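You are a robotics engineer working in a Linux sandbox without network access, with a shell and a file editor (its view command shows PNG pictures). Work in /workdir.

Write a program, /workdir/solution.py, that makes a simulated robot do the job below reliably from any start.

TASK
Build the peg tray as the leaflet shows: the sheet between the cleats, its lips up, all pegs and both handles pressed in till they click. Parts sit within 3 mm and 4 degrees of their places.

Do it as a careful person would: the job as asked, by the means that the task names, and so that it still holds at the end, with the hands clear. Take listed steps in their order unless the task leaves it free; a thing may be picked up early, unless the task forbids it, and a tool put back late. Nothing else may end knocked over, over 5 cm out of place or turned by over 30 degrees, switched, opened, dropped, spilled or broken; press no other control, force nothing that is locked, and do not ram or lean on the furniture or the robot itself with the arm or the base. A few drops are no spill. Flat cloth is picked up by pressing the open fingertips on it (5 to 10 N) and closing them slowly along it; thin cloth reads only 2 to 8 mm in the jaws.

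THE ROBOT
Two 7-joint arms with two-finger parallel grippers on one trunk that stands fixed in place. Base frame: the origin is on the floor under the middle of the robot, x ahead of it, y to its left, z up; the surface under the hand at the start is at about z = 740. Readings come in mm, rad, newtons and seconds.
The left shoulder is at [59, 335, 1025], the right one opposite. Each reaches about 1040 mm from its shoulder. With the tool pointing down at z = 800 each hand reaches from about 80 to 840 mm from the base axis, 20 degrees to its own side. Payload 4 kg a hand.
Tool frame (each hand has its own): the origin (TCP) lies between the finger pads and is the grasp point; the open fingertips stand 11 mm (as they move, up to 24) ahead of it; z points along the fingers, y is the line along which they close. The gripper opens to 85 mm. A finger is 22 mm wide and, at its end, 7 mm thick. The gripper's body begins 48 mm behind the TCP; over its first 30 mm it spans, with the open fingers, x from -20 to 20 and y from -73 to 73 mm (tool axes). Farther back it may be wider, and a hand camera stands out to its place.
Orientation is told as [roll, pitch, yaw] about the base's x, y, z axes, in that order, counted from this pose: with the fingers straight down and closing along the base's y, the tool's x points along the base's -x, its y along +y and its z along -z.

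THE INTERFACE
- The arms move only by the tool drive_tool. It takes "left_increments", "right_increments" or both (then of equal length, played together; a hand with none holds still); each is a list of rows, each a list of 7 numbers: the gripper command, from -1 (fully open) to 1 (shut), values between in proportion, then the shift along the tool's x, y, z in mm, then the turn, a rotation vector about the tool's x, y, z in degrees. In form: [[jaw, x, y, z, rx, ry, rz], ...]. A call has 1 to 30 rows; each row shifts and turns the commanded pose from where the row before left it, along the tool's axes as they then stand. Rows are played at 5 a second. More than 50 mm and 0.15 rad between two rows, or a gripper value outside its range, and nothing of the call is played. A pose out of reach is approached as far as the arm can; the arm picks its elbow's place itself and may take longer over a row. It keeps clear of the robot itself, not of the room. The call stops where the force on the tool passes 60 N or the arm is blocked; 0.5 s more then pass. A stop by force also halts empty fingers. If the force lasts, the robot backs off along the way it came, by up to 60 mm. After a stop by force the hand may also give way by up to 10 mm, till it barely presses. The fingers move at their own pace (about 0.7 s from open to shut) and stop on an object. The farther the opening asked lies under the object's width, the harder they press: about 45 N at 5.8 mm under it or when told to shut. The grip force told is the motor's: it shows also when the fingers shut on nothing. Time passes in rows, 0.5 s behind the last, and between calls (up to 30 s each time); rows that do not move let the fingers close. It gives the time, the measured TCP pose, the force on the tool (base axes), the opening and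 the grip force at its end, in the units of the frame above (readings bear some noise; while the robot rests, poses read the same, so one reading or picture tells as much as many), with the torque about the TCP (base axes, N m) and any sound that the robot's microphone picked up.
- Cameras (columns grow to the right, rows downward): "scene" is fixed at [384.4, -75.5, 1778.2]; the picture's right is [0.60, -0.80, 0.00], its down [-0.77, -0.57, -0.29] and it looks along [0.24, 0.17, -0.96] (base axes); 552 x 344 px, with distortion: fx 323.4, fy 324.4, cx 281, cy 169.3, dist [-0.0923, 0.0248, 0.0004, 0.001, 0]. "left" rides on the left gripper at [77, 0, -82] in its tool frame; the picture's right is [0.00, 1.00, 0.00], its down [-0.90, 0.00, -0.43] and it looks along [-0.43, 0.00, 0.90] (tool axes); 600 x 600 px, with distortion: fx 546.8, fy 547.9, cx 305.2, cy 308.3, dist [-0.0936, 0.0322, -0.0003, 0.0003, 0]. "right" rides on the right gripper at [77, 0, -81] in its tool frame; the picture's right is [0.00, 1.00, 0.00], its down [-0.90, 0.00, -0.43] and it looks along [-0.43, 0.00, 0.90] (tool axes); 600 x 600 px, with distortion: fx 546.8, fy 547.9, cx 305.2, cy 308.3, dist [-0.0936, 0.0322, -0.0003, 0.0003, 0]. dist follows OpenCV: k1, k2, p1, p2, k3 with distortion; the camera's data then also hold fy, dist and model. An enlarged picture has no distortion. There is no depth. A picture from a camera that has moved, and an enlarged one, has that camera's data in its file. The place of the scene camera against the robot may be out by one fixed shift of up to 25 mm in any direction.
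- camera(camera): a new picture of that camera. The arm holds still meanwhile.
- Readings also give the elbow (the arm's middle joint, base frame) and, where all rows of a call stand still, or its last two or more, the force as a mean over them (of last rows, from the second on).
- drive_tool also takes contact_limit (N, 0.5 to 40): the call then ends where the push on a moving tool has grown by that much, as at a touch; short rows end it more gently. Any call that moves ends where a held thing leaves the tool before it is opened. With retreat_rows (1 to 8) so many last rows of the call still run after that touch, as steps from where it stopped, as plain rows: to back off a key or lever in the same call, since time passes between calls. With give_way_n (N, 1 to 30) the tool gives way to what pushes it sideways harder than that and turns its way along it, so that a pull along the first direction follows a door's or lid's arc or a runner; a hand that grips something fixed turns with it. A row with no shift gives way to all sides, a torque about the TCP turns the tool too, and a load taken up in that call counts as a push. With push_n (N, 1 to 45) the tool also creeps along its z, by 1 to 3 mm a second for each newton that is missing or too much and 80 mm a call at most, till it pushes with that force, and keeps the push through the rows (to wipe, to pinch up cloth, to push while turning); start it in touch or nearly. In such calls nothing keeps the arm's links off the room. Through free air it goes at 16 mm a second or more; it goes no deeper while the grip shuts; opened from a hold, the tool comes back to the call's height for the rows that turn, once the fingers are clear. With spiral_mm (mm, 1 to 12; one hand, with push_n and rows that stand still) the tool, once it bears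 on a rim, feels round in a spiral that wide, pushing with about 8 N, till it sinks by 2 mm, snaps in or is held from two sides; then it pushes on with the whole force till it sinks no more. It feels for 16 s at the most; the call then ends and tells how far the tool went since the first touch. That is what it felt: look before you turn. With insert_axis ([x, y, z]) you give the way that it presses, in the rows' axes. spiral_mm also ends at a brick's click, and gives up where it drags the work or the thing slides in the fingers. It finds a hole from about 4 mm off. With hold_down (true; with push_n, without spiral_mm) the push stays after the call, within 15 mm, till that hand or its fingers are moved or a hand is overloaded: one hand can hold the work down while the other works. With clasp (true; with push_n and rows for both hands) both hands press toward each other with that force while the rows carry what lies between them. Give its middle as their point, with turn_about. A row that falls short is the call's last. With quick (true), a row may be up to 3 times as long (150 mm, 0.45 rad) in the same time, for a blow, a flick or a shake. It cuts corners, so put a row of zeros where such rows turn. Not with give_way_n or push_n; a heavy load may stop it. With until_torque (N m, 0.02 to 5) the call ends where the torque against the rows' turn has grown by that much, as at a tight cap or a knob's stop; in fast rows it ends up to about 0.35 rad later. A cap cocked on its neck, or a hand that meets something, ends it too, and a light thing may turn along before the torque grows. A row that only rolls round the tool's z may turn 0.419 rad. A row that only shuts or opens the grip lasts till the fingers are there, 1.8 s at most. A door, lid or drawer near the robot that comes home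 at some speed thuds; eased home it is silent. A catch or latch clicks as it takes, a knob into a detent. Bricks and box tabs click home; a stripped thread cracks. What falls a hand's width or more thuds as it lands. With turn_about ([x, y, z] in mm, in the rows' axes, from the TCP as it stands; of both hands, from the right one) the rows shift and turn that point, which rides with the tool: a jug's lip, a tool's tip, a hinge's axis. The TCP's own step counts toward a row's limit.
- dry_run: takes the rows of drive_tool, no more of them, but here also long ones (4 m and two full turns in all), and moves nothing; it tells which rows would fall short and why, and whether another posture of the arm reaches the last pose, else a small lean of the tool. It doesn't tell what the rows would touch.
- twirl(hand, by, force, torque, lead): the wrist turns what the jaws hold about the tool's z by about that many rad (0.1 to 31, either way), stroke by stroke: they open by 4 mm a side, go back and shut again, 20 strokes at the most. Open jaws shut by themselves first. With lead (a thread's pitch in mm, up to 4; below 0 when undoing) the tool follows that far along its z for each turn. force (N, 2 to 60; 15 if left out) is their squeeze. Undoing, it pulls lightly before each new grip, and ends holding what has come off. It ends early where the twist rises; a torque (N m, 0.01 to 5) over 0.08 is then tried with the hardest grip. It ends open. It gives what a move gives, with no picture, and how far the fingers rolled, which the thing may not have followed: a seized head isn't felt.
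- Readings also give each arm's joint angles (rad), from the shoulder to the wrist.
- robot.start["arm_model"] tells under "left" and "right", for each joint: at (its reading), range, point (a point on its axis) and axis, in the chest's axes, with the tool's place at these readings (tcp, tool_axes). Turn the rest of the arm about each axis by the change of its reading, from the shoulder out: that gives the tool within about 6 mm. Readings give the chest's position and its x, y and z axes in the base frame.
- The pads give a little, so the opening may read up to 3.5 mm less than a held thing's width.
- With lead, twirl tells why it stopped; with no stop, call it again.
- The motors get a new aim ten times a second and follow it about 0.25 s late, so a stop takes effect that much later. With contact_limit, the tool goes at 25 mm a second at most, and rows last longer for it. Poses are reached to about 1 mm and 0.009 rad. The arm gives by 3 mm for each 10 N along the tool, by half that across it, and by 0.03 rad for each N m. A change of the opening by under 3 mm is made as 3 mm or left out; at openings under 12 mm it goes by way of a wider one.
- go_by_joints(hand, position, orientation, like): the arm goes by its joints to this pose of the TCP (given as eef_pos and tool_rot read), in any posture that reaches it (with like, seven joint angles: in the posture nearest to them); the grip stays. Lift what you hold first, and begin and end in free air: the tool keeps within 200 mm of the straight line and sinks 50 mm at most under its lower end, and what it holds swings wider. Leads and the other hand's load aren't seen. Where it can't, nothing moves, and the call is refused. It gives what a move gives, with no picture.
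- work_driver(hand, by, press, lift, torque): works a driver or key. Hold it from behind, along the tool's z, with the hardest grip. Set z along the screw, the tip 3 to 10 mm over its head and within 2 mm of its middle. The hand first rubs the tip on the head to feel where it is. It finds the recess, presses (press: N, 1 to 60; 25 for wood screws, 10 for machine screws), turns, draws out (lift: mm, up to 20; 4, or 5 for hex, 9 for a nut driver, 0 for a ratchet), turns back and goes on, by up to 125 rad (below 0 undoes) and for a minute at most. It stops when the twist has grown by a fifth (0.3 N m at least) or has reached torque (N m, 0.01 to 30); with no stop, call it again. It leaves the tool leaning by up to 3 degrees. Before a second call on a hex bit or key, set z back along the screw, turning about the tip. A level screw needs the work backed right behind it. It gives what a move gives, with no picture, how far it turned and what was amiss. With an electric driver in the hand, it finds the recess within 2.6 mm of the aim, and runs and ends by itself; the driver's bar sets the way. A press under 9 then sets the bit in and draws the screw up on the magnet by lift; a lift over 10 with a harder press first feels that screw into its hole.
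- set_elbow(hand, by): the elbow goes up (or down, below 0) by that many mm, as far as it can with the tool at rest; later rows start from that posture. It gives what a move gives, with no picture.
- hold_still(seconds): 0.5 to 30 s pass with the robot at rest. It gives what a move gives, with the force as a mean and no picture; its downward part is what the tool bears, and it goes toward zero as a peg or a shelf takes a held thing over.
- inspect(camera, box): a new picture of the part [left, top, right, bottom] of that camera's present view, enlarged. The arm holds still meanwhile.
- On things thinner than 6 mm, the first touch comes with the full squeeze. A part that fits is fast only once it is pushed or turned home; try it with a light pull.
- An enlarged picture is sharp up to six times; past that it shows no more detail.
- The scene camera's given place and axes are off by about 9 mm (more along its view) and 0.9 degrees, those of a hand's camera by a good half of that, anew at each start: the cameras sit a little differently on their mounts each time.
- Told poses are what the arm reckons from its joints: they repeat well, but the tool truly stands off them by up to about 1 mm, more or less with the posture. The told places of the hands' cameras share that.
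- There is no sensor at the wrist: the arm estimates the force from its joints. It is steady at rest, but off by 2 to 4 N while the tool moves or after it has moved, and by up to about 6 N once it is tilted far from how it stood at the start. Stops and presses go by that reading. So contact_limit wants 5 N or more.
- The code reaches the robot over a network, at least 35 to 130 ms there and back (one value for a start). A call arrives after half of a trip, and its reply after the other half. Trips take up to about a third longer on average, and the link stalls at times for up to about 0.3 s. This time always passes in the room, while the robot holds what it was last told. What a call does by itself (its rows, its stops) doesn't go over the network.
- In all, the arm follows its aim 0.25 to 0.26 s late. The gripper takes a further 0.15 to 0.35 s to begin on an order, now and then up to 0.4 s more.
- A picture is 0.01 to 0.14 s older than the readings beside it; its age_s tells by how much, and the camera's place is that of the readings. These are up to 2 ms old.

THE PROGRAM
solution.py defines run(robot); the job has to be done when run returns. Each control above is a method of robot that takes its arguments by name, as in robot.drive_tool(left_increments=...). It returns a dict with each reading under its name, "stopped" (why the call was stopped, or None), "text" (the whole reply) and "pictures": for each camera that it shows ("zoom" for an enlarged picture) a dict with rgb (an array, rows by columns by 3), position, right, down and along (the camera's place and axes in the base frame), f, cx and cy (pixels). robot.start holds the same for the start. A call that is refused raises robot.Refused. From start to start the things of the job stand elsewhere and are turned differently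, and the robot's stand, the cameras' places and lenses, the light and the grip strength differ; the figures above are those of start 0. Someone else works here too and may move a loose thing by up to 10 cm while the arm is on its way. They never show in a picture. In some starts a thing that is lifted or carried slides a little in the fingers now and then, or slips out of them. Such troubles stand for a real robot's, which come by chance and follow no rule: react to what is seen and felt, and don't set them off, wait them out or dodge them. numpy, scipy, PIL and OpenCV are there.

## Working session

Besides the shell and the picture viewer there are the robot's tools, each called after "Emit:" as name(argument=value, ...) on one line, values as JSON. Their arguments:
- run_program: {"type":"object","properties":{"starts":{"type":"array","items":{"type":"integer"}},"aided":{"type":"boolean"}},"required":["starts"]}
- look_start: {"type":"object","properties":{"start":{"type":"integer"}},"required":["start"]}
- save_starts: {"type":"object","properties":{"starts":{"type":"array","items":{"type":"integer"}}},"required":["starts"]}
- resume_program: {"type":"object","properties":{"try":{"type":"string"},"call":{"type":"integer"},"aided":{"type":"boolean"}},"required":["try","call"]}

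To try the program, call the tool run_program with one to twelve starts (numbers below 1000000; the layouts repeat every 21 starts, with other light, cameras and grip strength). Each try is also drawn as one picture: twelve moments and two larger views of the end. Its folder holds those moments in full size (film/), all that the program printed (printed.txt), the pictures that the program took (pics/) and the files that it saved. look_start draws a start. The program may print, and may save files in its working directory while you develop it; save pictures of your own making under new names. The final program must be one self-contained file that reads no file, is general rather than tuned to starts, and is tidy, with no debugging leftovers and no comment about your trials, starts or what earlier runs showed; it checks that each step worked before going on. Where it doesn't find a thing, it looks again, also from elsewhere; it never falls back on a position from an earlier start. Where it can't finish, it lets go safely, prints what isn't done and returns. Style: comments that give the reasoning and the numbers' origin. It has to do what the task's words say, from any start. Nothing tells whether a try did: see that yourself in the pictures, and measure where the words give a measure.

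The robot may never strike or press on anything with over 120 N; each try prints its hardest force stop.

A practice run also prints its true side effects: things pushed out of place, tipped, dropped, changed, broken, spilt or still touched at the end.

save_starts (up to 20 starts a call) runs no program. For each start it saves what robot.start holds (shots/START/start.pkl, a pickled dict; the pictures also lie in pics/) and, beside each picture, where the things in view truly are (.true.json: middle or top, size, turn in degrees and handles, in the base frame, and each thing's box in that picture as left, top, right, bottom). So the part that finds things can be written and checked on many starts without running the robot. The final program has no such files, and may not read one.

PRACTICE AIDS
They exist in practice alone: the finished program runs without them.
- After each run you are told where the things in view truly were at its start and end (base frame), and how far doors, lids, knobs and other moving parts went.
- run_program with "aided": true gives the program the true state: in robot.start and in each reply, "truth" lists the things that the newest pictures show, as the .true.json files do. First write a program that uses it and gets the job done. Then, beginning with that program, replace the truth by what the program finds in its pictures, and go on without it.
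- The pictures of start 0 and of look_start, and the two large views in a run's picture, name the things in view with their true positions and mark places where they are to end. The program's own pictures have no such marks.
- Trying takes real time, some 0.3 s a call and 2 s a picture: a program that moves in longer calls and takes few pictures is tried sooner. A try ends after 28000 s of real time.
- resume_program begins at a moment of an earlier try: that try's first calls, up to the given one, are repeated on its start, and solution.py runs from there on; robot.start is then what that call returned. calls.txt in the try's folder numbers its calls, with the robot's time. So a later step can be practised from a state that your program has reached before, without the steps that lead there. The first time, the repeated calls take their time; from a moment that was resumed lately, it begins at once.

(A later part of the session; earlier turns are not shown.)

```bash
cd /workdir && ls -la . src dev runs && cat src/1_head.py src/2_view.py
```

```text
.:
total 72
drwxr-xr-x  9 agent agent  4096 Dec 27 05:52 .
drwxr-xr-x 22 root  root   4096 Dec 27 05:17 ..
drwxr-xr-x  2 agent agent  4096 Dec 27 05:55 __pycache__
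drwxr-xr-x  2 agent agent  4096 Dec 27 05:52 dev
drwxr-xr-x  2 agent agent  4096 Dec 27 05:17 pics
drwxr-xr-x  9 agent agent  4096 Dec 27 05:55 runs
drwxr-xr-x 22 agent agent  4096 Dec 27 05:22 shots
-rw-r--r--  1 agent agent 35433 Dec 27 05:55 solution.py
drwxr-xr-x  2 agent agent  4096 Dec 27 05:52 src
drwxr-xr-x  3 agent agent  4096 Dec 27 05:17 start0

dev:
total 64
drwxr-xr-x 2 agent agent 4096 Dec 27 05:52 .
drwxr-xr-x 9 agent agent 4096 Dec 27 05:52 ..
-rw-r--r-- 1 agent agent 3968 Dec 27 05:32 base.py
-rw-r--r-- 1 agent agent  176 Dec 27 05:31 corrL.npy
-rw-r--r-- 1 agent agent  796 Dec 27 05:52 dbg.py
-rw-r--r-- 1 agent agent 1785 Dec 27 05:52 e1.py
-rw-r--r-- 1 agent agent 2330 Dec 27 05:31 geo.py
-rw-r--r-- 1 agent agent 1799 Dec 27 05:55 lib.py
-rw-r--r-- 1 agent agent 2516 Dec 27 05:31 m1.py
-rw-r--r-- 1 agent agent 1041 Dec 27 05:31 m2.py
-rw-r--r-- 1 agent agent 1299 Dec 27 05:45 m3.py
-rwxr-xr-x 1 agent agent  153 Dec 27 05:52 mk.sh
-rw-r--r-- 1 agent agent  347 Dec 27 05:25 mont.py
-rw-r--r-- 1 agent agent  378 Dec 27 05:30 pk2png.py
-rw-r--r-- 1 agent agent 1353 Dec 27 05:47 t1.py
-rw-r--r-- 1 agent agent 1155 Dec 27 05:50 t2.py

runs:
total 36
drwxr-xr-x 9 agent agent 4096 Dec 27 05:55 .
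drwxr-xr-x 9 agent agent 4096 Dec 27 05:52 ..
drwxr-xr-x 4 agent agent 4096 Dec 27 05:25 002_start0
drwxr-xr-x 4 agent agent 4096 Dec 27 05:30 003_start0
drwxr-xr-x 4 agent agent 4096 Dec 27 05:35 004_start0
drwxr-xr-x 4 agent agent 4096 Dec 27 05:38 005_start0
drwxr-xr-x 4 agent agent 4096 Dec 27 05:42 006_start0
drwxr-xr-x 4 agent agent 4096 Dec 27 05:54 007_start0
drwxr-xr-x 4 agent agent 4096 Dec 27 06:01 008_start0

src:
total 52
drwxr-xr-x 2 agent agent  4096 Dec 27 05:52 .
drwxr-xr-x 9 agent agent  4096 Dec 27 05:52 ..
-rw-r--r-- 1 agent agent  3175 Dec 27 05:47 1_head.py
-rw-r--r-- 1 agent agent 12533 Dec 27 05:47 2_view.py
-rw-r--r-- 1 agent agent  5211 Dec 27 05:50 3_solid.py
-rw-r--r-- 1 agent agent  7815 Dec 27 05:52 4_arm.py
-rw-r--r-- 1 agent agent  4118 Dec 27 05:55 5_cell.py
"""Builds the peg tray in the leaflet's order: sheet, six pegs, two handles.

Lengths are in mm, angles in rad, poses are 4 x 4 matrices in the base frame.
A part's own origin lies where it meets the face that it sits on, z up; the
long side of board, sheet and handle is x.
"""
import itertools

import cv2
import numpy as np
from scipy.ndimage import map_coordinates, maximum_filter
from scipy.optimize import least_squares
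from scipy.spatial.transform import Rotation

DEG = np.pi / 180
UP = np.array([0.0, 0.0, 1.0])

# The parts' sizes, measured in the hand cameras' pictures and by touch.
TABLE_Z = 740.0
BOARD_Z = TABLE_Z + 16.0
STAND_Z = TABLE_Z + 18.0
BOARD_HALF = np.array([168.0, 105.0])
SHEET_HALF = np.array([140.0, 95.0])
SHEET_THICK = 1.5
LIP_Y = SHEET_HALF[1] - SHEET_THICK / 2
PEG_HOLES = np.array([[x, y, 0.0] for x in (-100, 0, 100) for y in (-49, 49)])
HANDLE_HOLES = np.array([[x, y, 0.0] for x in (-157, 157) for y in (-50, 50)])
PEG_HOLE_R, HANDLE_HOLE_R, SHEET_HOLE_R = 6.4, 4.3, 7.0
HEAD_R, HEAD_SIDE, HEAD_TOP, STEM_R, STEM_LONG = 13.0, 12.0, 20.0, 6.0, 13.0
BAR_R, BAR_Z, LEG_X, BEND_R, COLLAR_R, PIN_R, PIN_LONG = 5.0, 43.0, 50.0, 10.0, 6.5, 4.0, 12.0

# The robot: shoulders from the task, link lengths from its arm model.
SHOULDER = {"left": np.array([59.0, 335.0, 1025.0]), "right": np.array([59.0, -335.0, 1025.0])}
WRIST_BACK = 309.4      # from the TCP back to the wrist's bend
ARM_REACH = 712.0       # shoulder to wrist; 735 is dead straight and can't be steered
FINGERTIP = 23.5        # ahead of the TCP at openings under 40 mm
POINTING_DOWN = np.diag([-1.0, 1.0, -1.0])
CAMERA_LEAN = 25.5 * DEG    # between the fingers and the hand camera's line of sight


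class Setback(Exception):
    """A step didn't work; it may work when it is begun again."""


def wrap(angle):
    return (angle + np.pi) % (2 * np.pi) - np.pi


def unit(v):
    return v / np.maximum(np.linalg.norm(v, axis=-1, keepdims=True), 1e-9)


def turn(vector):
    return Rotation.from_rotvec(vector).as_matrix()


def pose(position=(0, 0, 0), axes=np.eye(3)):
    out = np.eye(4)
    out[:3, :3], out[:3, 3] = axes, position
    return out


def upright(x, y, z, yaw=0.0):
    return pose((x, y, z), turn(yaw * UP))


def yaw_of(frame):
    return np.arctan2(frame[1, 0], frame[0, 0])


def tilt_of(frame):
    return np.arccos(np.clip(frame[2, 2], -1, 1))


def apply(frame, points):
    return np.asarray(points, float) @ frame[:3, :3].T + frame[:3, 3]


def inverse(frame):
    return pose(-frame[:3, :3].T @ frame[:3, 3], frame[:3, :3].T)


def shifted(frame, by):
    return pose(frame[:3, 3] + by, frame[:3, :3])


def nudged(frame, six):
    """The frame, moved along and turned about its own axes."""
    return frame @ pose(six[:3], turn(six[3:]))


def gap(a, b):
    """Distance and angle between two poses."""
    return (np.linalg.norm(a[:3, 3] - b[:3, 3]),
            Rotation.from_matrix(a[:3, :3].T @ b[:3, :3]).magnitude())


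def circle(count):
    a = np.linspace(0, 2 * np.pi, count, endpoint=False)
    return np.stack([np.cos(a), np.sin(a), 0 * a], -1)


def grid(xs, ys, z=0.0):
    return np.array([[x, y, z] for x in xs for y in ys], float)


# ---------------------------------------------------------------- pictures

def told_frame(picture):
    u, _, v = np.linalg.svd(np.c_[picture["right"], picture["down"], picture["along"]])
    return pose(picture["position"], u @ v)


class View:
    """One picture with the geometry of its camera."""

    def __init__(self, picture, mount_error=np.zeros(6), tool=None, opening=85.0):
        self.rgb = np.asarray(picture["rgb"], np.float32)
        self.size = np.array(self.rgb.shape[1::-1])
        self.told = told_frame(picture)
        self.frame = nudged(self.told, mount_error)
        self.focal = np.array([picture["f"], picture.get("fy", picture["f"])])
        self.centre = np.array([picture["cx"], picture["cy"]])
        self.lens = np.asarray(picture.get("dist", np.zeros(5)), float)
        self.tool, self.opening = tool, opening
        soft = cv2.GaussianBlur(self.rgb, (0, 0), 0.7)
        self.slopes = np.concatenate([np.gradient(soft, axis=1), np.gradient(soft, axis=0)], -1)
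        # Ratios of colours hold under any light; the 8 keeps the grain of black out.
        self.log = np.log(soft + 8)

    @property
    def eye(self):
        return self.frame[:3, 3]

    def _distort(self, n):
        x, y = n[..., 0], n[..., 1]
        r = x * x + y * y
        k1, k2, p1, p2, k3 = self.lens
        g = 1 + r * (k1 + r * (k2 + r * k3))
        return np.stack([x * g + 2 * p1 * x * y + p2 * (r + 2 * x * x),
                         y * g + p1 * (r + 2 * y * y) + 2 * p2 * x * y], -1)

    def pixel(self, points):
        q = (np.asarray(points, float) - self.eye) @ self.frame[:3, :3]
        n = np.clip(q[..., :2] / np.maximum(q[..., 2:], 1e-3), -2, 2)
        return self._distort(n) * self.focal + self.centre

    def ray(self, pixels):
        wanted = (np.asarray(pixels, float) - self.centre) / self.focal
        n = wanted.copy()
        for _ in range(8):
            n += wanted - self._distort(n)
        return unit(np.concatenate([n, np.ones(n.shape[:-1] + (1,))], -1) @ self.frame[:3, :3].T)

    def at_height(self, pixels, z):
        d = self.ray(pixels)
        return self.eye + d * ((z - self.eye[2]) / np.minimum(d[..., 2:], -0.05))

    def scale(self, point):
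        """Pixels for each mm at that point."""
        return self.focal[0] / max((point - self.eye) @ self.frame[:3, 2], 1.0)

    def shows(self, points, margin=1.5):
        """Which points lie in the picture and aren't behind the hand's own fingers."""
        points = np.asarray(points, float)
        px = self.pixel(points)
        seen = np.all((px > 3) & (px < self.size - 4), -1)
        if self.tool is None:
            return seen
        to_tool = inverse(self.tool)
        eye = apply(to_tool, self.eye)
        way = apply(to_tool, points) - eye + 1e-9
        half = self.opening / 2
        # The fingers swing on 57 mm links, so their tips draw back as they open.
        tip = FINGERTIP - 57 + np.sqrt(57 ** 2 - (half - 5) ** 2)
        boxes = [([-11, half, tip - 38], [11, half + 7, tip]),
                 ([-8, half, tip - 45], [8, half + 16, tip - 6]),
                 ([-14, 0, -200], [14, 75, tip - 42])]
        for (low, high), side in itertools.product(boxes, (1, -1)):
            a = ((np.array(low) - margin) * [1, side, 1] - eye) / way
            b = ((np.array(high) + margin) * [1, side, 1] - eye) / way
            enter, leave = np.minimum(a, b).max(-1), np.maximum(a, b).min(-1)
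            seen &= ~((enter < leave) & (enter < 1) & (leave > 0))
        return seen

    @staticmethod
    def _sample(image, pixels):
        flat = np.asarray(pixels).reshape(-1, 2).T[::-1]
        out = [map_coordinates(image[..., c], flat, order=1, mode="nearest")
               for c in range(image.shape[2])]
        return np.stack(out, -1).reshape(np.shape(pixels)[:-1] + (-1,))

    def colour(self, points):
        return self._sample(self.log, self.pixel(points))

    def edge_strength(self, pixels, normals):
        """Change of colour for each pixel across an edge, whichever side is the brighter."""
        s = self._sample(self.slopes, pixels)
        return np.linalg.norm(s[..., :3] * normals[..., :1] + s[..., 3:] * normals[..., 1:], axis=-1)

    def best_shift(self, pixels, normals, reach):
        """The shift that lays an outline on the picture's edges."""
        steps = np.arange(-np.ceil(reach), np.ceil(reach) + 1)
        shifts = grid(steps, steps)[:, :2]
        strength = self.edge_strength(pixels + shifts[:, None], normals)
        # The root lets an edge all the way round count for more than a short, hard one.
        return shifts[np.sqrt(strength).mean(1).argmax()]

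    def edges(self, pixels, normals, reach):
        """The edge across each outline point, and whether there is one."""
        steps = np.arange(-reach, reach + 0.01, 0.25)
        strength = self.edge_strength(pixels[:, None] + normals[:, None] * steps[:, None],
                                      normals[:, None])
        peak = strength.max(1, keepdims=True)
        near = abs(steps - steps[strength.argmax(1)][:, None]) <= 1.25
        weight = np.maximum(strength - 0.7 * peak, 1e-9) * near
        offset = (weight * steps).sum(1) / weight.sum(1)
        found = (peak[:, 0] > 4) & (abs(offset) < reach - 0.4)    # grain gives up to 3
        return pixels + normals * offset[:, None], found

    def from_above(self, z, step):
        """The picture laid out on the table's plan at height z: points, colours, what's seen."""
        corners = self.at_height(grid((0, self.size[0]), (0, self.size[1]))[:, :2], z)
        low = np.maximum(corners.min(0)[:2], [380, -600])     # a little more than the table
        high = np.maximum(np.minimum(corners.max(0)[:2], [1150, 1000]), low + 4 * step)
        x, y = np.meshgrid(np.arange(low[0], high[0], step), np.arange(low[1], high[1], step))
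        points = np.stack([x, y, 0 * x + z], -1)
        px = self.pixel(points).astype(np.float32)
        blur = max(0.4 * step * self.scale(points.mean((0, 1))), 0.3)
        colours = cv2.remap(cv2.GaussianBlur(self.log, (0, 0), min(blur, 3)), px[..., 0], px[..., 1],
                            cv2.INTER_LINEAR, borderMode=cv2.BORDER_REPLICATE)
        return points, colours, self.shows(points)


# With log colours, 2G - R - B is 0.5 on the table and 0.05 on grey; R - B is 1.3 on the board.
def is_yellow(c):
    return c[..., 0] - c[..., 2] > 0.6


def is_green(c):
    return (2 * c[..., 1] - c[..., 0] - c[..., 2] > 0.27) & ~is_yellow(c)


def is_grey(c):
    return ~is_green(c) & ~is_yellow(c)


def spots(view, z, radius, most=24):
    """Round spots of that radius at height z that stand out from an even surround."""
    step = radius / 5
    points, colours, seen = view.from_above(z, step)
    r = np.hypot(*np.mgrid[-9:10, -9:10]) / 5
    disc, ring = [(k / k.sum()).astype(np.float32) for k in (r < 0.85, (r > 1.2) & (r < 1.6))]
    inner, outer = cv2.filter2D(colours, -1, disc), cv2.filter2D(colours, -1, ring)
    uneven = np.sqrt(np.maximum(cv2.filter2D(colours ** 2, -1, ring) - outer ** 2, 0).sum(-1))
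    score = np.linalg.norm(inner - outer, axis=-1) / (uneven + 0.08) * seen
    peaks = (score == maximum_filter(score, 11)) & (score > 1.2)
    return points[peaks][np.argsort(-score[peaks])[:most]]


def rim(view, frame, hole, radius, reach):
    """The pixel of a hole's middle, sought within reach mm of its place in frame; or None."""
    ring = circle(40)
    middle = apply(frame, hole)
    seen = view.shows(apply(frame, hole + radius * ring))
    if seen.mean() < 0.7:
        return None
    ring = ring[seen]
    pixels = view.pixel(apply(frame, hole + radius * ring))
    along = view.pixel(apply(frame, hole + radius * ring + 0.1 * np.cross(UP, ring))) - pixels
    normals = unit(along[:, ::-1] * [1, -1])
    scale = view.scale(middle)
    shift = view.best_shift(pixels, normals, reach * scale)
    edge, found = view.edges(pixels + shift, normals, 1.5 + 0.4 * scale)
    if found.sum() < 24:
        return None
    off, lines = ((edge - pixels) * normals).sum(1)[found], np.c_[normals, np.ones(len(ring))][found]
    fit = least_squares(lambda x: lines @ x - off, [*shift, 0], loss="cauchy", f_scale=0.3)
    if (abs(fit.fun) < 0.5 + 0.1 * scale).sum() < 24 or abs(fit.x[2]) > 0.7 + 0.4 * scale:
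        return None
    return view.pixel(middle) + fit.x[:2]


# How far each of a pose's six numbers may stray in a fit: free, or held.
FLAT = np.array([50, 50, 1e-3, 1e-6, 1e-6, 1.0])
LOOSE = np.array([50, 50, 50, 1.0, 1.0, 1.0])


class Plate:
    """The board or the sheet: a flat thing that is known by its holes and its colour."""

    def __init__(self, holes, radii, inside, own_colour, outside):
        self.holes, self.radii = holes, np.array(radii)
        self.inside, self.own_colour, self.outside = inside, own_colour, outside

    def likeness(self, view, frames):
        """For each frame, how well the colours agree with the plate lying there (up to 1)."""
        total = 0
        for samples, sign in ((self.inside, 1), (self.outside, -1)):
            points = np.einsum("fij,sj->fsi", frames[:, :3, :3], samples) + frames[:, None, :3, 3]
            seen = view.shows(points)
            agree = np.where(self.own_colour(view.colour(points)), sign, -sign) * seen
            total = total + agree.sum(1) / (seen.sum(1) + 0.1 * len(samples)) / 2
        return total

    def search(self, view, z):
        """The plate's pose anywhere in the picture, or None: each pair of spots is tried
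        as each pair of holes, and further holes and the colours decide."""
        found = np.concatenate([spots(view, z, r, 14) for r in set(self.radii)])
        frames = []
        for a, b in itertools.combinations(found, 2):
            span = np.linalg.norm(b - a)
            for p, q in itertools.permutations(self.holes, 2):
                # Half a turn changes nothing; 4 % covers a camera that isn't calibrated yet.
                if tuple(p + q) >= tuple(-p - q) and abs(np.linalg.norm(q - p) - span) < 0.04 * span:
                    axes = turn(UP * (np.arctan2(*(b - a)[1::-1]) - np.arctan2(*(q - p)[1::-1])))
                    frames.append(pose((a + b) / 2 - axes @ (p + q) / 2, axes))
        if not frames:
            return None
        frames = np.array(frames)
        holes = np.einsum("fij,sj->fsi", frames[:, :3, :3], self.holes) + frames[:, None, :3, 3]
        hits = (np.linalg.norm(holes[:, :, None] - found, axis=-1).min(2) < 5).sum(1)
        likeness = self.likeness(view, frames)
        best = np.argmax(likeness + 0.08 * hits)
        if likeness[best] + 0.08 * hits[best] < 0.8:
            return None
        return self.measure(view, frames[best], reach=6)[0]

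    def sightings(self, view, frame, reach):
        """Hole numbers with the pixels at which these holes are seen."""
        found = {i: rim(view, frame, hole, radius, reach)
                 for i, (hole, radius) in enumerate(zip(self.holes, self.radii))}
        return {i: px for i, px in found.items() if px is not None}

    def measure(self, view, frame, reach=3, freedom=FLAT, least=2):
        """The pose fitted to the holes near frame's, with the holes used; or (None, {})."""
        seen = self.sightings(view, frame, reach)
        while len(seen) >= least:
            holes, pixels = self.holes[list(seen)], np.array(list(seen.values()))
            fit = least_squares(
                lambda x: np.r_[(view.pixel(apply(nudged(frame, x * freedom), holes)) - pixels).ravel(), x],
                np.zeros(6), method="lm")
            fitted = nudged(frame, fit.x * freedom)
            miss = np.hypot(*fit.fun[:-6].reshape(-1, 2).T) / view.scale(fitted[:3, 3])
            if miss.max() < 0.15 * reach + 0.01 * np.ptp(holes, axis=0).max():
                return fitted, seen
            del seen[list(seen)[miss.argmax()]]
        return None, {}


def border(half):
    """Points along a rectangle's sides."""
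    return np.r_[grid(np.linspace(-half[0], half[0], 11), (-half[1], half[1])),
                 grid((-half[0], half[0]), np.linspace(-half[1], half[1], 9)[1:-1])]


# The board is judged by its ends, which the sheet leaves bare.
BOARD = Plate(np.r_[PEG_HOLES, HANDLE_HOLES], [PEG_HOLE_R] * 6 + [HANDLE_HOLE_R] * 4,
              grid((-162, -151, 151, 162), (-95, -80, -65, -25, 0, 25, 65, 80, 95)), is_yellow,
              border(BOARD_HALF + 22))
SHEET = Plate(PEG_HOLES, [SHEET_HOLE_R] * 6, border(SHEET_HALF - [8, 22]), is_grey,
              border(SHEET_HALF + [8, 22]))
```

```bash
cd /workdir && cat src/3_solid.py src/4_arm.py src/5_cell.py
```

```text
def lathe(profile, at=(0, 0, 0)):
    """Points of a round, convex piece with this (radius, height) profile."""
    return np.concatenate([circle(48) * r + z * UP for r, z in profile]) + at


def rod(a, b):
    """Points of a piece of the handle's wire from a to b, with round ends."""
    ball = lathe([(BAR_R * np.cos(t), BAR_R * np.sin(t)) for t in np.linspace(-90, 90, 13) * DEG])
    return np.r_[ball + a, ball + b]


class Solid:
    """A peg or a handle: convex pieces whose outline is laid on the edges in a picture."""

    def __init__(self, body, pins):
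        self.body, self.pins = body, pins

    def outline(self, view, frame, sunk):
        """Points (own axes) where the line of sight grazes it, and the outline's normals there.
        The pins of a sunk part are in their holes."""
        hulls = []
        for piece in self.body + ([] if sunk else self.pins):
            px = view.pixel(apply(frame, piece))
            order = cv2.convexHull(px.astype(np.float32), returnPoints=False)[:, 0]
            sides = np.roll(px[order], -1, 0) - px[order]
            hulls.append((piece[order], px[order], sides, unit(sides[:, ::-1] * [1, -1])))
        spacing = max(1.5 * view.scale(frame[:3, 3]), 2.0)
        points, normals = [], []
        for own, (corners, px, sides, outward) in enumerate(hulls):
            run = np.r_[0, np.cumsum(np.linalg.norm(sides, axis=1))]
            at = np.arange(0, run[-1], spacing)
            k = np.searchsorted(run, at, "right") - 1
            part = ((at - run[k]) / np.maximum(run[k + 1] - run[k], 1e-9))[:, None]
            here = px[k] + part * sides[k]
            free = np.ones(len(at), bool)
            for other, (_, px2, _, outward2) in enumerate(hulls):
                if other != own:
                    free &= (here @ outward2.T - (px2 * outward2).sum(1)).max(1) > -0.1
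            points.append((corners[k] + part * (np.roll(corners, -1, 0)[k] - corners[k]))[free])
            normals.append(outward[k][free])
        points, normals = np.concatenate(points), np.concatenate(normals)
        seen = view.shows(apply(frame, points))
        return points[seen], normals[seen]

    def fit(self, views, frame, freedom, reach=3.0, sunk=False):
        """The pose that fits the outline, and the share of the outline that lies on an edge.

        reach is how many mm off frame may be; freedom is how far each of its six numbers
        may stray. Only the first view is trusted for the place: a further one, from the
        other hand, may be off by some 2 mm and mainly tells the turn.
        """
        x = np.zeros(6 + 2 * len(views))

        def seen_at(x, v, points):
            slack = x[6 + 2 * v:8 + 2 * v] * (2.0 * views[v].scale(frame[:3, 3]) if v else 0)
            return views[v].pixel(apply(nudged(frame, x[:6] * freedom), points)) + slack

        for first, window in ((True, 1.2), (False, 0.8), (False, 0.4)):
            matches, count = [], 0
            for v, view in enumerate(views):
                points, normals = self.outline(view, nudged(frame, x[:6] * freedom), sunk)
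                if len(points) < 8:
                    return frame, 0.0
                pixels, scale = seen_at(x, v, points), view.scale(frame[:3, 3])
                if first:
                    some = slice(None, None, 1 + len(points) // 80)
                    pixels = pixels + view.best_shift(pixels[some], normals[some], reach * scale)
                edge, found = view.edges(pixels, normals, 1.5 + window * scale)
                matches.append((v, points[found], normals[found], edge[found]))
                count += len(points)

            def misses(x):
                return np.concatenate([((seen_at(x, v, points) - edge) * normals).sum(1)
                                       for v, points, normals, edge in matches])

            # Least squares, weighted anew each time so that stray edges count little.
            weight = np.ones(len(misses(x)))
            for _ in range(4):
                x = least_squares(lambda x: np.r_[misses(x) * weight, x], x, method="lm").x
                weight = 1 / np.sqrt(1 + (misses(x) / (0.7 if first else 0.4)) ** 2)
        on_edge = abs(misses(x)) < 0.6 + 0.1 * views[0].scale(frame[:3, 3])
        return nudged(frame, x[:6] * freedom), on_edge.sum() / count


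def make_peg():
    dome = [(HEAD_R * np.cos(t), HEAD_SIDE + (HEAD_TOP - HEAD_SIDE) * np.sin(t))
            for t in np.linspace(0, 90, 9) * DEG]
    stem = [(STEM_R, 0), (STEM_R, 1.5 - STEM_LONG), (STEM_R - 1.5, -STEM_LONG)]
    return Solid([lathe([(HEAD_R, 0)] + dome)], [lathe(stem)])


def make_handle():
    bend = [np.array([LEG_X - BEND_R + BEND_R * np.sin(t), 0, BAR_Z - BEND_R + BEND_R * np.cos(t)])
            for t in np.linspace(0, 90, 5) * DEG] + [np.array([LEG_X, 0, BAR_R])]
    line = [p * [-1, 1, 1] for p in bend[::-1]] + bend
    feet = [(-LEG_X, 0, 0), (LEG_X, 0, 0)]
    pin = [(PIN_R, 0), (PIN_R, 1 - PIN_LONG), (PIN_R - 1, -PIN_LONG)]
    return Solid([rod(a, b) for a, b in zip(line, line[1:])]
                 + [lathe([(COLLAR_R, 0), (COLLAR_R, 2)], at) for at in feet],
                 [lathe(pin, at) for at in feet])


PEG, HANDLE = make_peg(), make_handle()


# ---------------------------------------------------------------- arms

def attitude(yaw, lean):
    """Tool axes: pointing down, turned by yaw, then tipped by the level rotation vector lean."""
    return turn([lean[0], lean[1], 0]) @ turn(yaw * UP) @ POINTING_DOWN


def yaw_and_lean(axes):
    about = np.cross(-UP, axes[:, 2])
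    lean = unit(about) * np.arctan2(np.linalg.norm(about), -axes[2, 2])
    return yaw_of(turn(-lean) @ axes @ POINTING_DOWN), lean[:2]


def leaning(heading, angle):
    """The lean that points the fingers that way."""
    return angle * np.array([np.sin(heading), -np.cos(heading)])


class Arm:
    """One arm with its hand and camera. Rows are relative, so it keeps track of its aim."""

    def __init__(self, cell, name):
        self.cell, self.robot, self.name = cell, cell.robot, name
        self.shoulder = SHOULDER[name]
        self.side = 1 if name == "left" else -1
        self.aim, self.aim_checks = self.tool, 9
        self.jaw = 1 - 2 * min(self.opening, 85) / 85
        self.mount = inverse(self.tool) @ told_frame(self.robot.start["pictures"][name])
        self.mount_error = np.zeros(6)

    def reading(self, key):
        return self.cell.reply[f"{self.name}_{key}"]

    @property
    def tool(self):
        axes = Rotation.from_euler("xyz", self.reading("tool_rot")).as_matrix() @ POINTING_DOWN
        return pose(self.reading("eef_pos"), axes)

    @property
    def opening(self):
        return self.reading("opening")

    def look(self):
        picture = self.robot.camera(camera=self.name)["pictures"][self.name]
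        return self.view_of(picture)

    def view_of(self, picture):
        return View(picture, self.mount_error, told_frame(picture) @ inverse(self.mount), self.opening)

    def bearing(self, point):
        return np.arctan2(*(point - self.shoulder)[1::-1])

    @staticmethod
    def wrist(tool):
        return tool[:3, 3] - WRIST_BACK * tool[:3, 2]

    def stretch(self, tool):
        return np.linalg.norm(self.wrist(tool) - self.shoulder)

    def twist(self, tool):
        """The hand's turn from the middle of the last joint's range, where the camera
        is on the side away from the shoulder. The joint ends at 175 degrees either way."""
        return wrap(yaw_and_lean(tool[:3, :3])[0] - self.bearing(self.wrist(tool)) - np.pi)

    def reaches(self, *tools):
        return all(self.stretch(t) <= ARM_REACH and abs(self.twist(t)) < 145 * DEG for t in tools)

    def outward(self, point, lean, twist=0.0):
        """Tool axes with the fingers leaning away from the shoulder, toward that point."""
        bearing = self.bearing(point)
        return attitude(bearing + np.pi + twist, leaning(bearing, lean))

    def viewpoint(self, point, distance, lean=CAMERA_LEAN, twist=0.0):
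        """A tool pose with that point in the picture's middle, leaning more where it has to."""
        for more in np.arange(0, 40, 3) * DEG:
            axes = self.outward(point, lean + more, twist)
            eye = point - distance * (axes @ self.mount[:3, 2])
            tool = pose(eye - axes @ self.mount[:3, 3], axes)
            if self.stretch(tool) < ARM_REACH - 15:
                break
        return tool

    def path(self, goals, step):
        """Poses a row apart from the aim through the goals, eased at each leg's ends.
        The hand turns the way round that keeps the last joint within its range."""
        joint = -self.side * self.reading("joint angles")[6]
        start, poses = self.aim, []
        twist = joint + wrap(self.twist(start) - joint)
        for goal in goals:
            (yaw, lean), (end_yaw, end_lean) = yaw_and_lean(start[:3, :3]), yaw_and_lean(goal[:3, :3])
            swing = self.bearing(self.wrist(goal)) - self.bearing(self.wrist(start))
            by = swing + self.twist(goal) - twist
            if abs(wrap(by)) < 10 * DEG and abs(twist + wrap(by) - swing) < 200 * DEG:
                by = wrap(by)
            way = goal[:3, 3] - start[:3, 3]
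            # A row takes 50 mm and 0.15 rad at most; slow moves turn slowly too.
            full = max(np.linalg.norm(way) / step,
                       np.hypot(by, np.linalg.norm(end_lean - lean)) / min(0.14, 0.004 * step))
            count = int(np.ceil(full + 1.0))
            pace = np.minimum(1, 0.5 * np.minimum(np.arange(count) + 1, count - np.arange(count)))
            for s in np.cumsum(pace) / pace.sum():
                poses.append(pose(start[:3, 3] + s * way, attitude(yaw + s * by, lean + s * (end_lean - lean))))
            start, twist = goal, twist + by - swing
        return poses

    def rows(self, poses):
        rows = []
        for a, b in zip([self.aim] + poses, poses):
            move = inverse(a) @ b
            spin = Rotation.from_matrix(move[:3, :3]).as_rotvec(degrees=True)
            rows.append([float(v) for v in (self.jaw, *move[:3, 3], *spin)])
        return rows

    def drive(self, poses, **options):
        """Plays the poses, 30 to a call; False where the arm was stopped on the way."""
        for first in range(0, len(poses), 30):
            some = poses[first:first + 30]
            reply = self.cell.note(self.robot.drive_tool(**{f"{self.name}_increments": self.rows(some)}, **options))
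            short = "out of reach" in reply["text"]
            if reply["stopped"] or short or "push_n" in options:
                self.aim, self.aim_checks = self.tool, 1
                if short:
                    raise Setback(f"the {self.name} arm can't reach there")
                return not reply["stopped"]
            self.aim = some[-1]
        return True

    def go(self, *goals, step=45.0):
        """Moves through free air and comes to rest."""
        poses = self.path(goals, step)
        if not self.drive(poses + poses[-1:]):
            raise Setback(f"the {self.name} arm met something on its way")
        # After a stop the aim is known only from one reading. The arm comes to rest about
        # 0.5 mm to any side of its aim, so the mean of the next readings tells it better.
        if gap(self.aim, self.tool)[0] > 3:
            self.aim, self.aim_checks = self.tool, 1
        elif self.aim_checks < 6:
            self.aim_checks += 1
            off = inverse(self.aim) @ self.tool
            self.aim = nudged(self.aim, np.r_[off[:3, 3], Rotation.from_matrix(off[:3, :3]).as_rotvec()]
                              / self.aim_checks)

    def feel(self, goal, limit=8.0, step=3.0):
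        """Moves slowly toward the goal; True where it touched something first."""
        return not self.drive(self.path([goal], step), contact_limit=limit)

    def set_jaws(self, opening):
        self.jaw = 1 - 2 * opening / 85
        self.drive([self.aim])

    def lifted(self, z):
        """The aim, raised straight up to z at least, as far as the arm reaches."""
        rise = max(z - self.aim[2, 3], 0.0)
        while rise > 0 and self.stretch(shifted(self.aim, rise * UP)) > ARM_REACH + 14:
            rise -= 5
        return shifted(self.aim, max(rise, 0.0) * UP)

    def travel(self, goal, z=TABLE_Z + 130, step=45.0):
        """Goes to the goal with the TCP at z or higher; at the default, the empty
        fingers pass 40 mm over the handles."""
        legs = [self.lifted(z)] if self.aim[2, 3] < z - 1 else []
        if goal[2, 3] < z - 1:
            legs.append(shifted(goal, (z - goal[2, 3]) * UP))
        self.go(*legs, goal, step=step)

    def park(self):
        """Out to its own side, clear of the other arm and of the work."""
        bearing = self.side * 30 * DEG
        point = np.r_[self.shoulder[:2] + 560 * np.array([np.cos(bearing), np.sin(bearing)]), TABLE_Z + 270]
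        goal = pose(point, self.outward(point, 10 * DEG))
        if gap(self.aim, goal)[0] > 10:
            self.travel(goal)


# ---------------------------------------------------------------- the job

def nearest_turn(frame, like):
    """The frame, or the same turned by half a turn, whichever is more like the other."""
    return frame if frame[:3, 0] @ like[:3, 0] >= 0 else frame @ upright(0, 0, 0, np.pi)


class Cell:
    def __init__(self, robot):
        self.robot, self.reply = robot, robot.start
        self.left, self.right = Arm(self, "left"), Arm(self, "right")
        self.board = None
        self.clicks = 0

    def note(self, reply):
        self.reply = reply
        self.clicks += reply["text"].count("click")
        return reply

    def other(self, arm):
        return self.right if arm is self.left else self.left

    def places(self, arm, first=None):
        """Where to look for a thing: where it is expected, then all over the arm's part of the table."""
        around = grid((690, 600, 820), arm.side * np.array([180, 500, -100, 700]), TABLE_Z)
        if first is None:
            return list(around)
        return [first] + sorted(around, key=lambda p: np.linalg.norm(p - first))

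    def find_plate(self, arm, plate, heights, expected):
        """Seeks the board or the sheet, and measures it from straight above."""
        for point in self.places(arm, expected):
            arm.travel(arm.viewpoint(point, 440))
            for _ in range(3):
                view = arm.look()
                found = [f for f in (plate.search(view, z) for z in heights) if f is not None]
                if not found:
                    break
                if np.linalg.norm(found[0][:2, 3] - point[:2]) < 60:
                    return found[0], view
                point = found[0][:3, 3]
                arm.travel(arm.viewpoint(point, 440))
        raise Setback("the board isn't to be seen" if plate is BOARD else "the sheet isn't to be seen")

    def keep_board(self, frame):
        """The board keeps the sense that it was first given, so its holes keep their numbers."""
        self.board = frame if self.board is None else nearest_turn(frame, self.board)
        return self.board

    def find_board(self, arm):
        frame, view = self.find_plate(arm, BOARD, [BOARD_Z], None if self.board is None else self.board[:3, 3])
        self.keep_board(frame)
        return view

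    def calibrate(self, arm):
        """Finds how the hand camera really sits (some 5 mm and half a degree off) from
        views of the bare board's holes with the hand turned and leaned in different ways."""
        self.other(arm).park()
        view = self.find_board(arm)
        views, start = [view], self.board
        for distance, lean, twist in ((360, 20, -80), (340, 42, 0), (360, 20, 80), (230, 25, 0)):
            arm.travel(arm.viewpoint(start[:3, 3], distance, lean * DEG, twist * DEG))
            views.append(arm.look())
        sightings = [BOARD.measure(view, start, 15)[1] for view in views]
        if sum(len(seen) >= 4 for seen in sightings) < 4:
            raise Setback("too few of the board's holes were seen")
        # Spreads from the task: the mount's error, and that of each told pose; holes are found to 0.2 px.
        mount, told = np.repeat([4.0, 0.4 * DEG], 3), np.repeat([0.5, 0.08 * DEG], 3)

        def misses(x):
            board, out = nudged(start, x[6:12] * FLAT), []
            for view, seen, slip in zip(views, sightings, x[12:].reshape(-1, 6)):
                view.frame = nudged(view.told, x[:6] * mount + slip * told)
                out += [(view.pixel(apply(board, BOARD.holes[i])) - px) / 0.2 for i, px in seen.items()]
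            return np.r_[np.concatenate(out), x]

        fit = least_squares(misses, np.zeros(12 + 6 * len(views)), method="lm")
        if abs(fit.x[12:]).max() > 4.5:
            raise Setback("the views of the board don't agree")
        arm.mount_error = fit.x[:6] * mount
        self.keep_board(nudged(start, fit.x[6:12] * FLAT))
        dbg("calibrated", arm.name, arm.mount_error[:3], arm.mount_error[3:] / DEG, "slip", abs(fit.x[12:]).max(), "rms", fit.fun[:-len(fit.x)].std() * 0.2, [len(s) for s in sightings], self.board)
```

```bash
cd /workdir && cat dev/mk.sh dev/dbg.py dev/e1.py dev/lib.py dev/mont.py
```

```text
#!/bin/bash
# usage: mk.sh [experiment.py]
cd /workdir; cat src/[1-8]*.py dev/dbg.py ${1:-src/9_run.py} > solution.py; python3 -m py_compile solution.py
np.set_printoptions(precision=2,suppress=True,linewidth=200)
def dbg(*a):
    def f(x):
        if isinstance(x,np.ndarray) and x.shape==(4,4): return '<%s y%.1f t%.1f>'%(np.round(x[:3,3],1),yaw_of(x)/DEG,min(tilt_of(x),np.pi-tilt_of(x))/DEG)
        if isinstance(x,float): return '%.2f'%x
        return str(x)
    print(*map(f,a))
def show(arm,t=''):
    r=arm.cell.reply
    dbg('  ',t,arm.name[0],r['time_s'],arm.tool,'aim-err',arm.tool[:3,3]-arm.aim[:3,3],'F',arm.reading('contact_force'),'o',arm.opening,[l[:150] for l in r['text'].split('\n') if not l.startswith(('left_','right_','chest','time_s')) and 'joints allow' not in l] or '')
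def truth(cell,name):
    print('   truth',[(t['centre'],t['yaw'],t['tilt'],t['foot_top_z']) for t in cell.reply.get('truth',[]) if name in t['name']])
def run(robot):
    c=Cell(robot)
    c.calibrate(c.right); c.calibrate(c.left)
    a=c.left
    pegs=[(555,-52),(555,-100),(555,-148),(605,-52),(605,-100),(605,-148)]
    for k,(xy,off) in enumerate(zip(pegs,[(0,0),(1.5,0),(0,1.5),(2.5,0),(0,2.5)])):
        a.set_jaws(38) if a.opening>40 else None
        P=upright(*xy,STAND_Z); ax=a.outward(P[:3,3],CAMERA_LEAN)
        T=pose(P[:3,3]+7.5*UP-FINGERTIP*ax[:,2],ax)
        a.travel(shifted(T,-55*ax[:,2]),z=840)
        v=a.look(); P,q=PEG.fit([v],P,np.array([9,9,1e-3,1e-6,1e-6,1e-6]),5,True); dbg('peg',P,q)
        T=pose(P[:3,3]+7.5*UP-FINGERTIP*ax[:,2],ax)
        a.go(shifted(T,25*UP),T,step=20); show(a,'at')
        a.set_jaws(0); show(a,'shut'); G=inverse(a.tool)@P
        a.go(shifted(a.aim,25*UP),step=10)
        H=apply(c.board,PEG_HOLES[k]); 
        ax2=a.outward(H,CAMERA_LEAN); T=pose(H-ax2@G[:3,3],ax2)
        a.travel(shifted(T,-70*ax2[:,2]),z=850)
        v=a.look()
        P2,q=PEG.fit([v],v.tool@G,np.array([3,3,1,1e-6,1e-6,1e-6]),3,True); dbg('held',(inverse(v.tool)@P2)[:3,3]-G[:3,3],q)
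        G=inverse(v.tool)@P2
        px=rim(v,c.board,PEG_HOLES[k],PEG_HOLE_R,3); H2=v.at_height(px,BOARD_Z); dbg('hole',H2-H)
        T=pose(H2-ax2@G[:3,3]+ax2@[off[0],off[1],0]*[1,1,0],ax2)
        a.go(shifted(T,18*UP),step=20); show(a,'over')
        for z in (13,11,9,6,3,0,-2,-4,-6,-8,-10):
            ok=a.drive(a.path([shifted(T,z*UP)],2)+[shifted(T,z*UP)]*2); show(a,'z%d h=%.1f'%(z,a.tool[2,3]-T[2,3]))
            if a.reading('contact_force')[2]>30 or 'click' in c.reply['text']: break
        a.go(shifted(a.aim,3*UP)); show(a,'relax h=%.1f'%(a.tool[2,3]-T[2,3]))
        a.set_jaws(38); truth(c,'board')
        a.go(shifted(a.aim,40*UP))
    a.travel(a.viewpoint(c.board[:3,3],350,45*DEG)); a.look()
import pickle,json,time,sys,glob,os
for _f in sorted(glob.glob('/workdir/src/[1-8]*.py')): exec(compile(open(_f).read(),_f,'exec'))
np.set_printoptions(precision=2,suppress=True,linewidth=200)
def tool(s,h): return pose(s[h+'_eef_pos'],Rotation.from_euler('xyz',s[h+'_tool_rot']).as_matrix()@POINTING_DOWN)
def ld(n,h=None,corr=np.zeros(6)):
    p,s,_=pickle.load(open(f'/workdir/runs/{n}.pkl','rb')); return View(p,corr,tool(s,h) if h else None,s[h+'_opening'] if h else 85)
def draw(v,items,im=None):
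    im=v.rgb.astype(np.uint8).copy() if im is None else im
    for S,f,sunk in items:
        p,n=S.outline(v,f,sunk)
        for q in v.pixel(apply(f,p)): cv2.circle(im,(int(round(q[0]*16)),int(round(q[1]*16))),14,(255,0,0),-1,cv2.LINE_AA,4)
    return im
def save(ims,cols=3,name='/tmp/a.png'):
    ims=list(ims)
    while len(ims)%cols: ims.append(0*ims[0])
    cv2.imwrite(name,np.vstack([np.hstack(ims[k:k+cols]) for k in range(0,len(ims),cols)])[...,::-1])
def fmt(f): return '%s yaw %.1f tilt %.1f'%(f[:3,3],yaw_of(f)/DEG,tilt_of(f)/DEG)
def run_dir(n): return sorted(glob.glob('/workdir/runs/%03d_*'%n))[0]
def pics(n,h=''): return sorted(f[:-4] for f in glob.glob(run_dir(n)+'/pics/*%s*.png'%h))
def lp(f,corr=np.zeros(6),opening=85):
    p=json.load(open(f+'.json')); p['rgb']=cv2.imread(f+'.png')[...,::-1].copy()
    h=f.split('_')[-1]; t=None
    if h in('left','right'):
        m=pose([77,0,-81.5],np.array([[0,1,0],[-.9026,0,-.4305],[-.4305,0,.9026]]).T); t=told_frame(p)@inverse(m)
    return View(p,corr,t,opening)
def sheetpics(fs,cols=4,size=400):
    ims=[]
    for f in fs:
        im=cv2.resize(cv2.imread(f+'.png')[...,::-1],(size,size),interpolation=cv2.INTER_AREA).copy(); cv2.putText(im,os.path.basename(f),(5,20),0,.6,(255,0,255),2); ims.append(im)
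    save(ims,cols)
import sys
from PIL import Image
out=sys.argv[1]; cols=int(sys.argv[2]); fs=sys.argv[3:]
ims=[Image.open(f).convert('RGB') for f in fs]
w=max(i.width for i in ims);h=max(i.height for i in ims)
rows=(len(ims)+cols-1)//cols
m=Image.new('RGB',(w*cols,h*rows))
for k,i in enumerate(ims): m.paste(i,((k%cols)*w,(k//cols)*h))
m.save(out); print(m.size)
```

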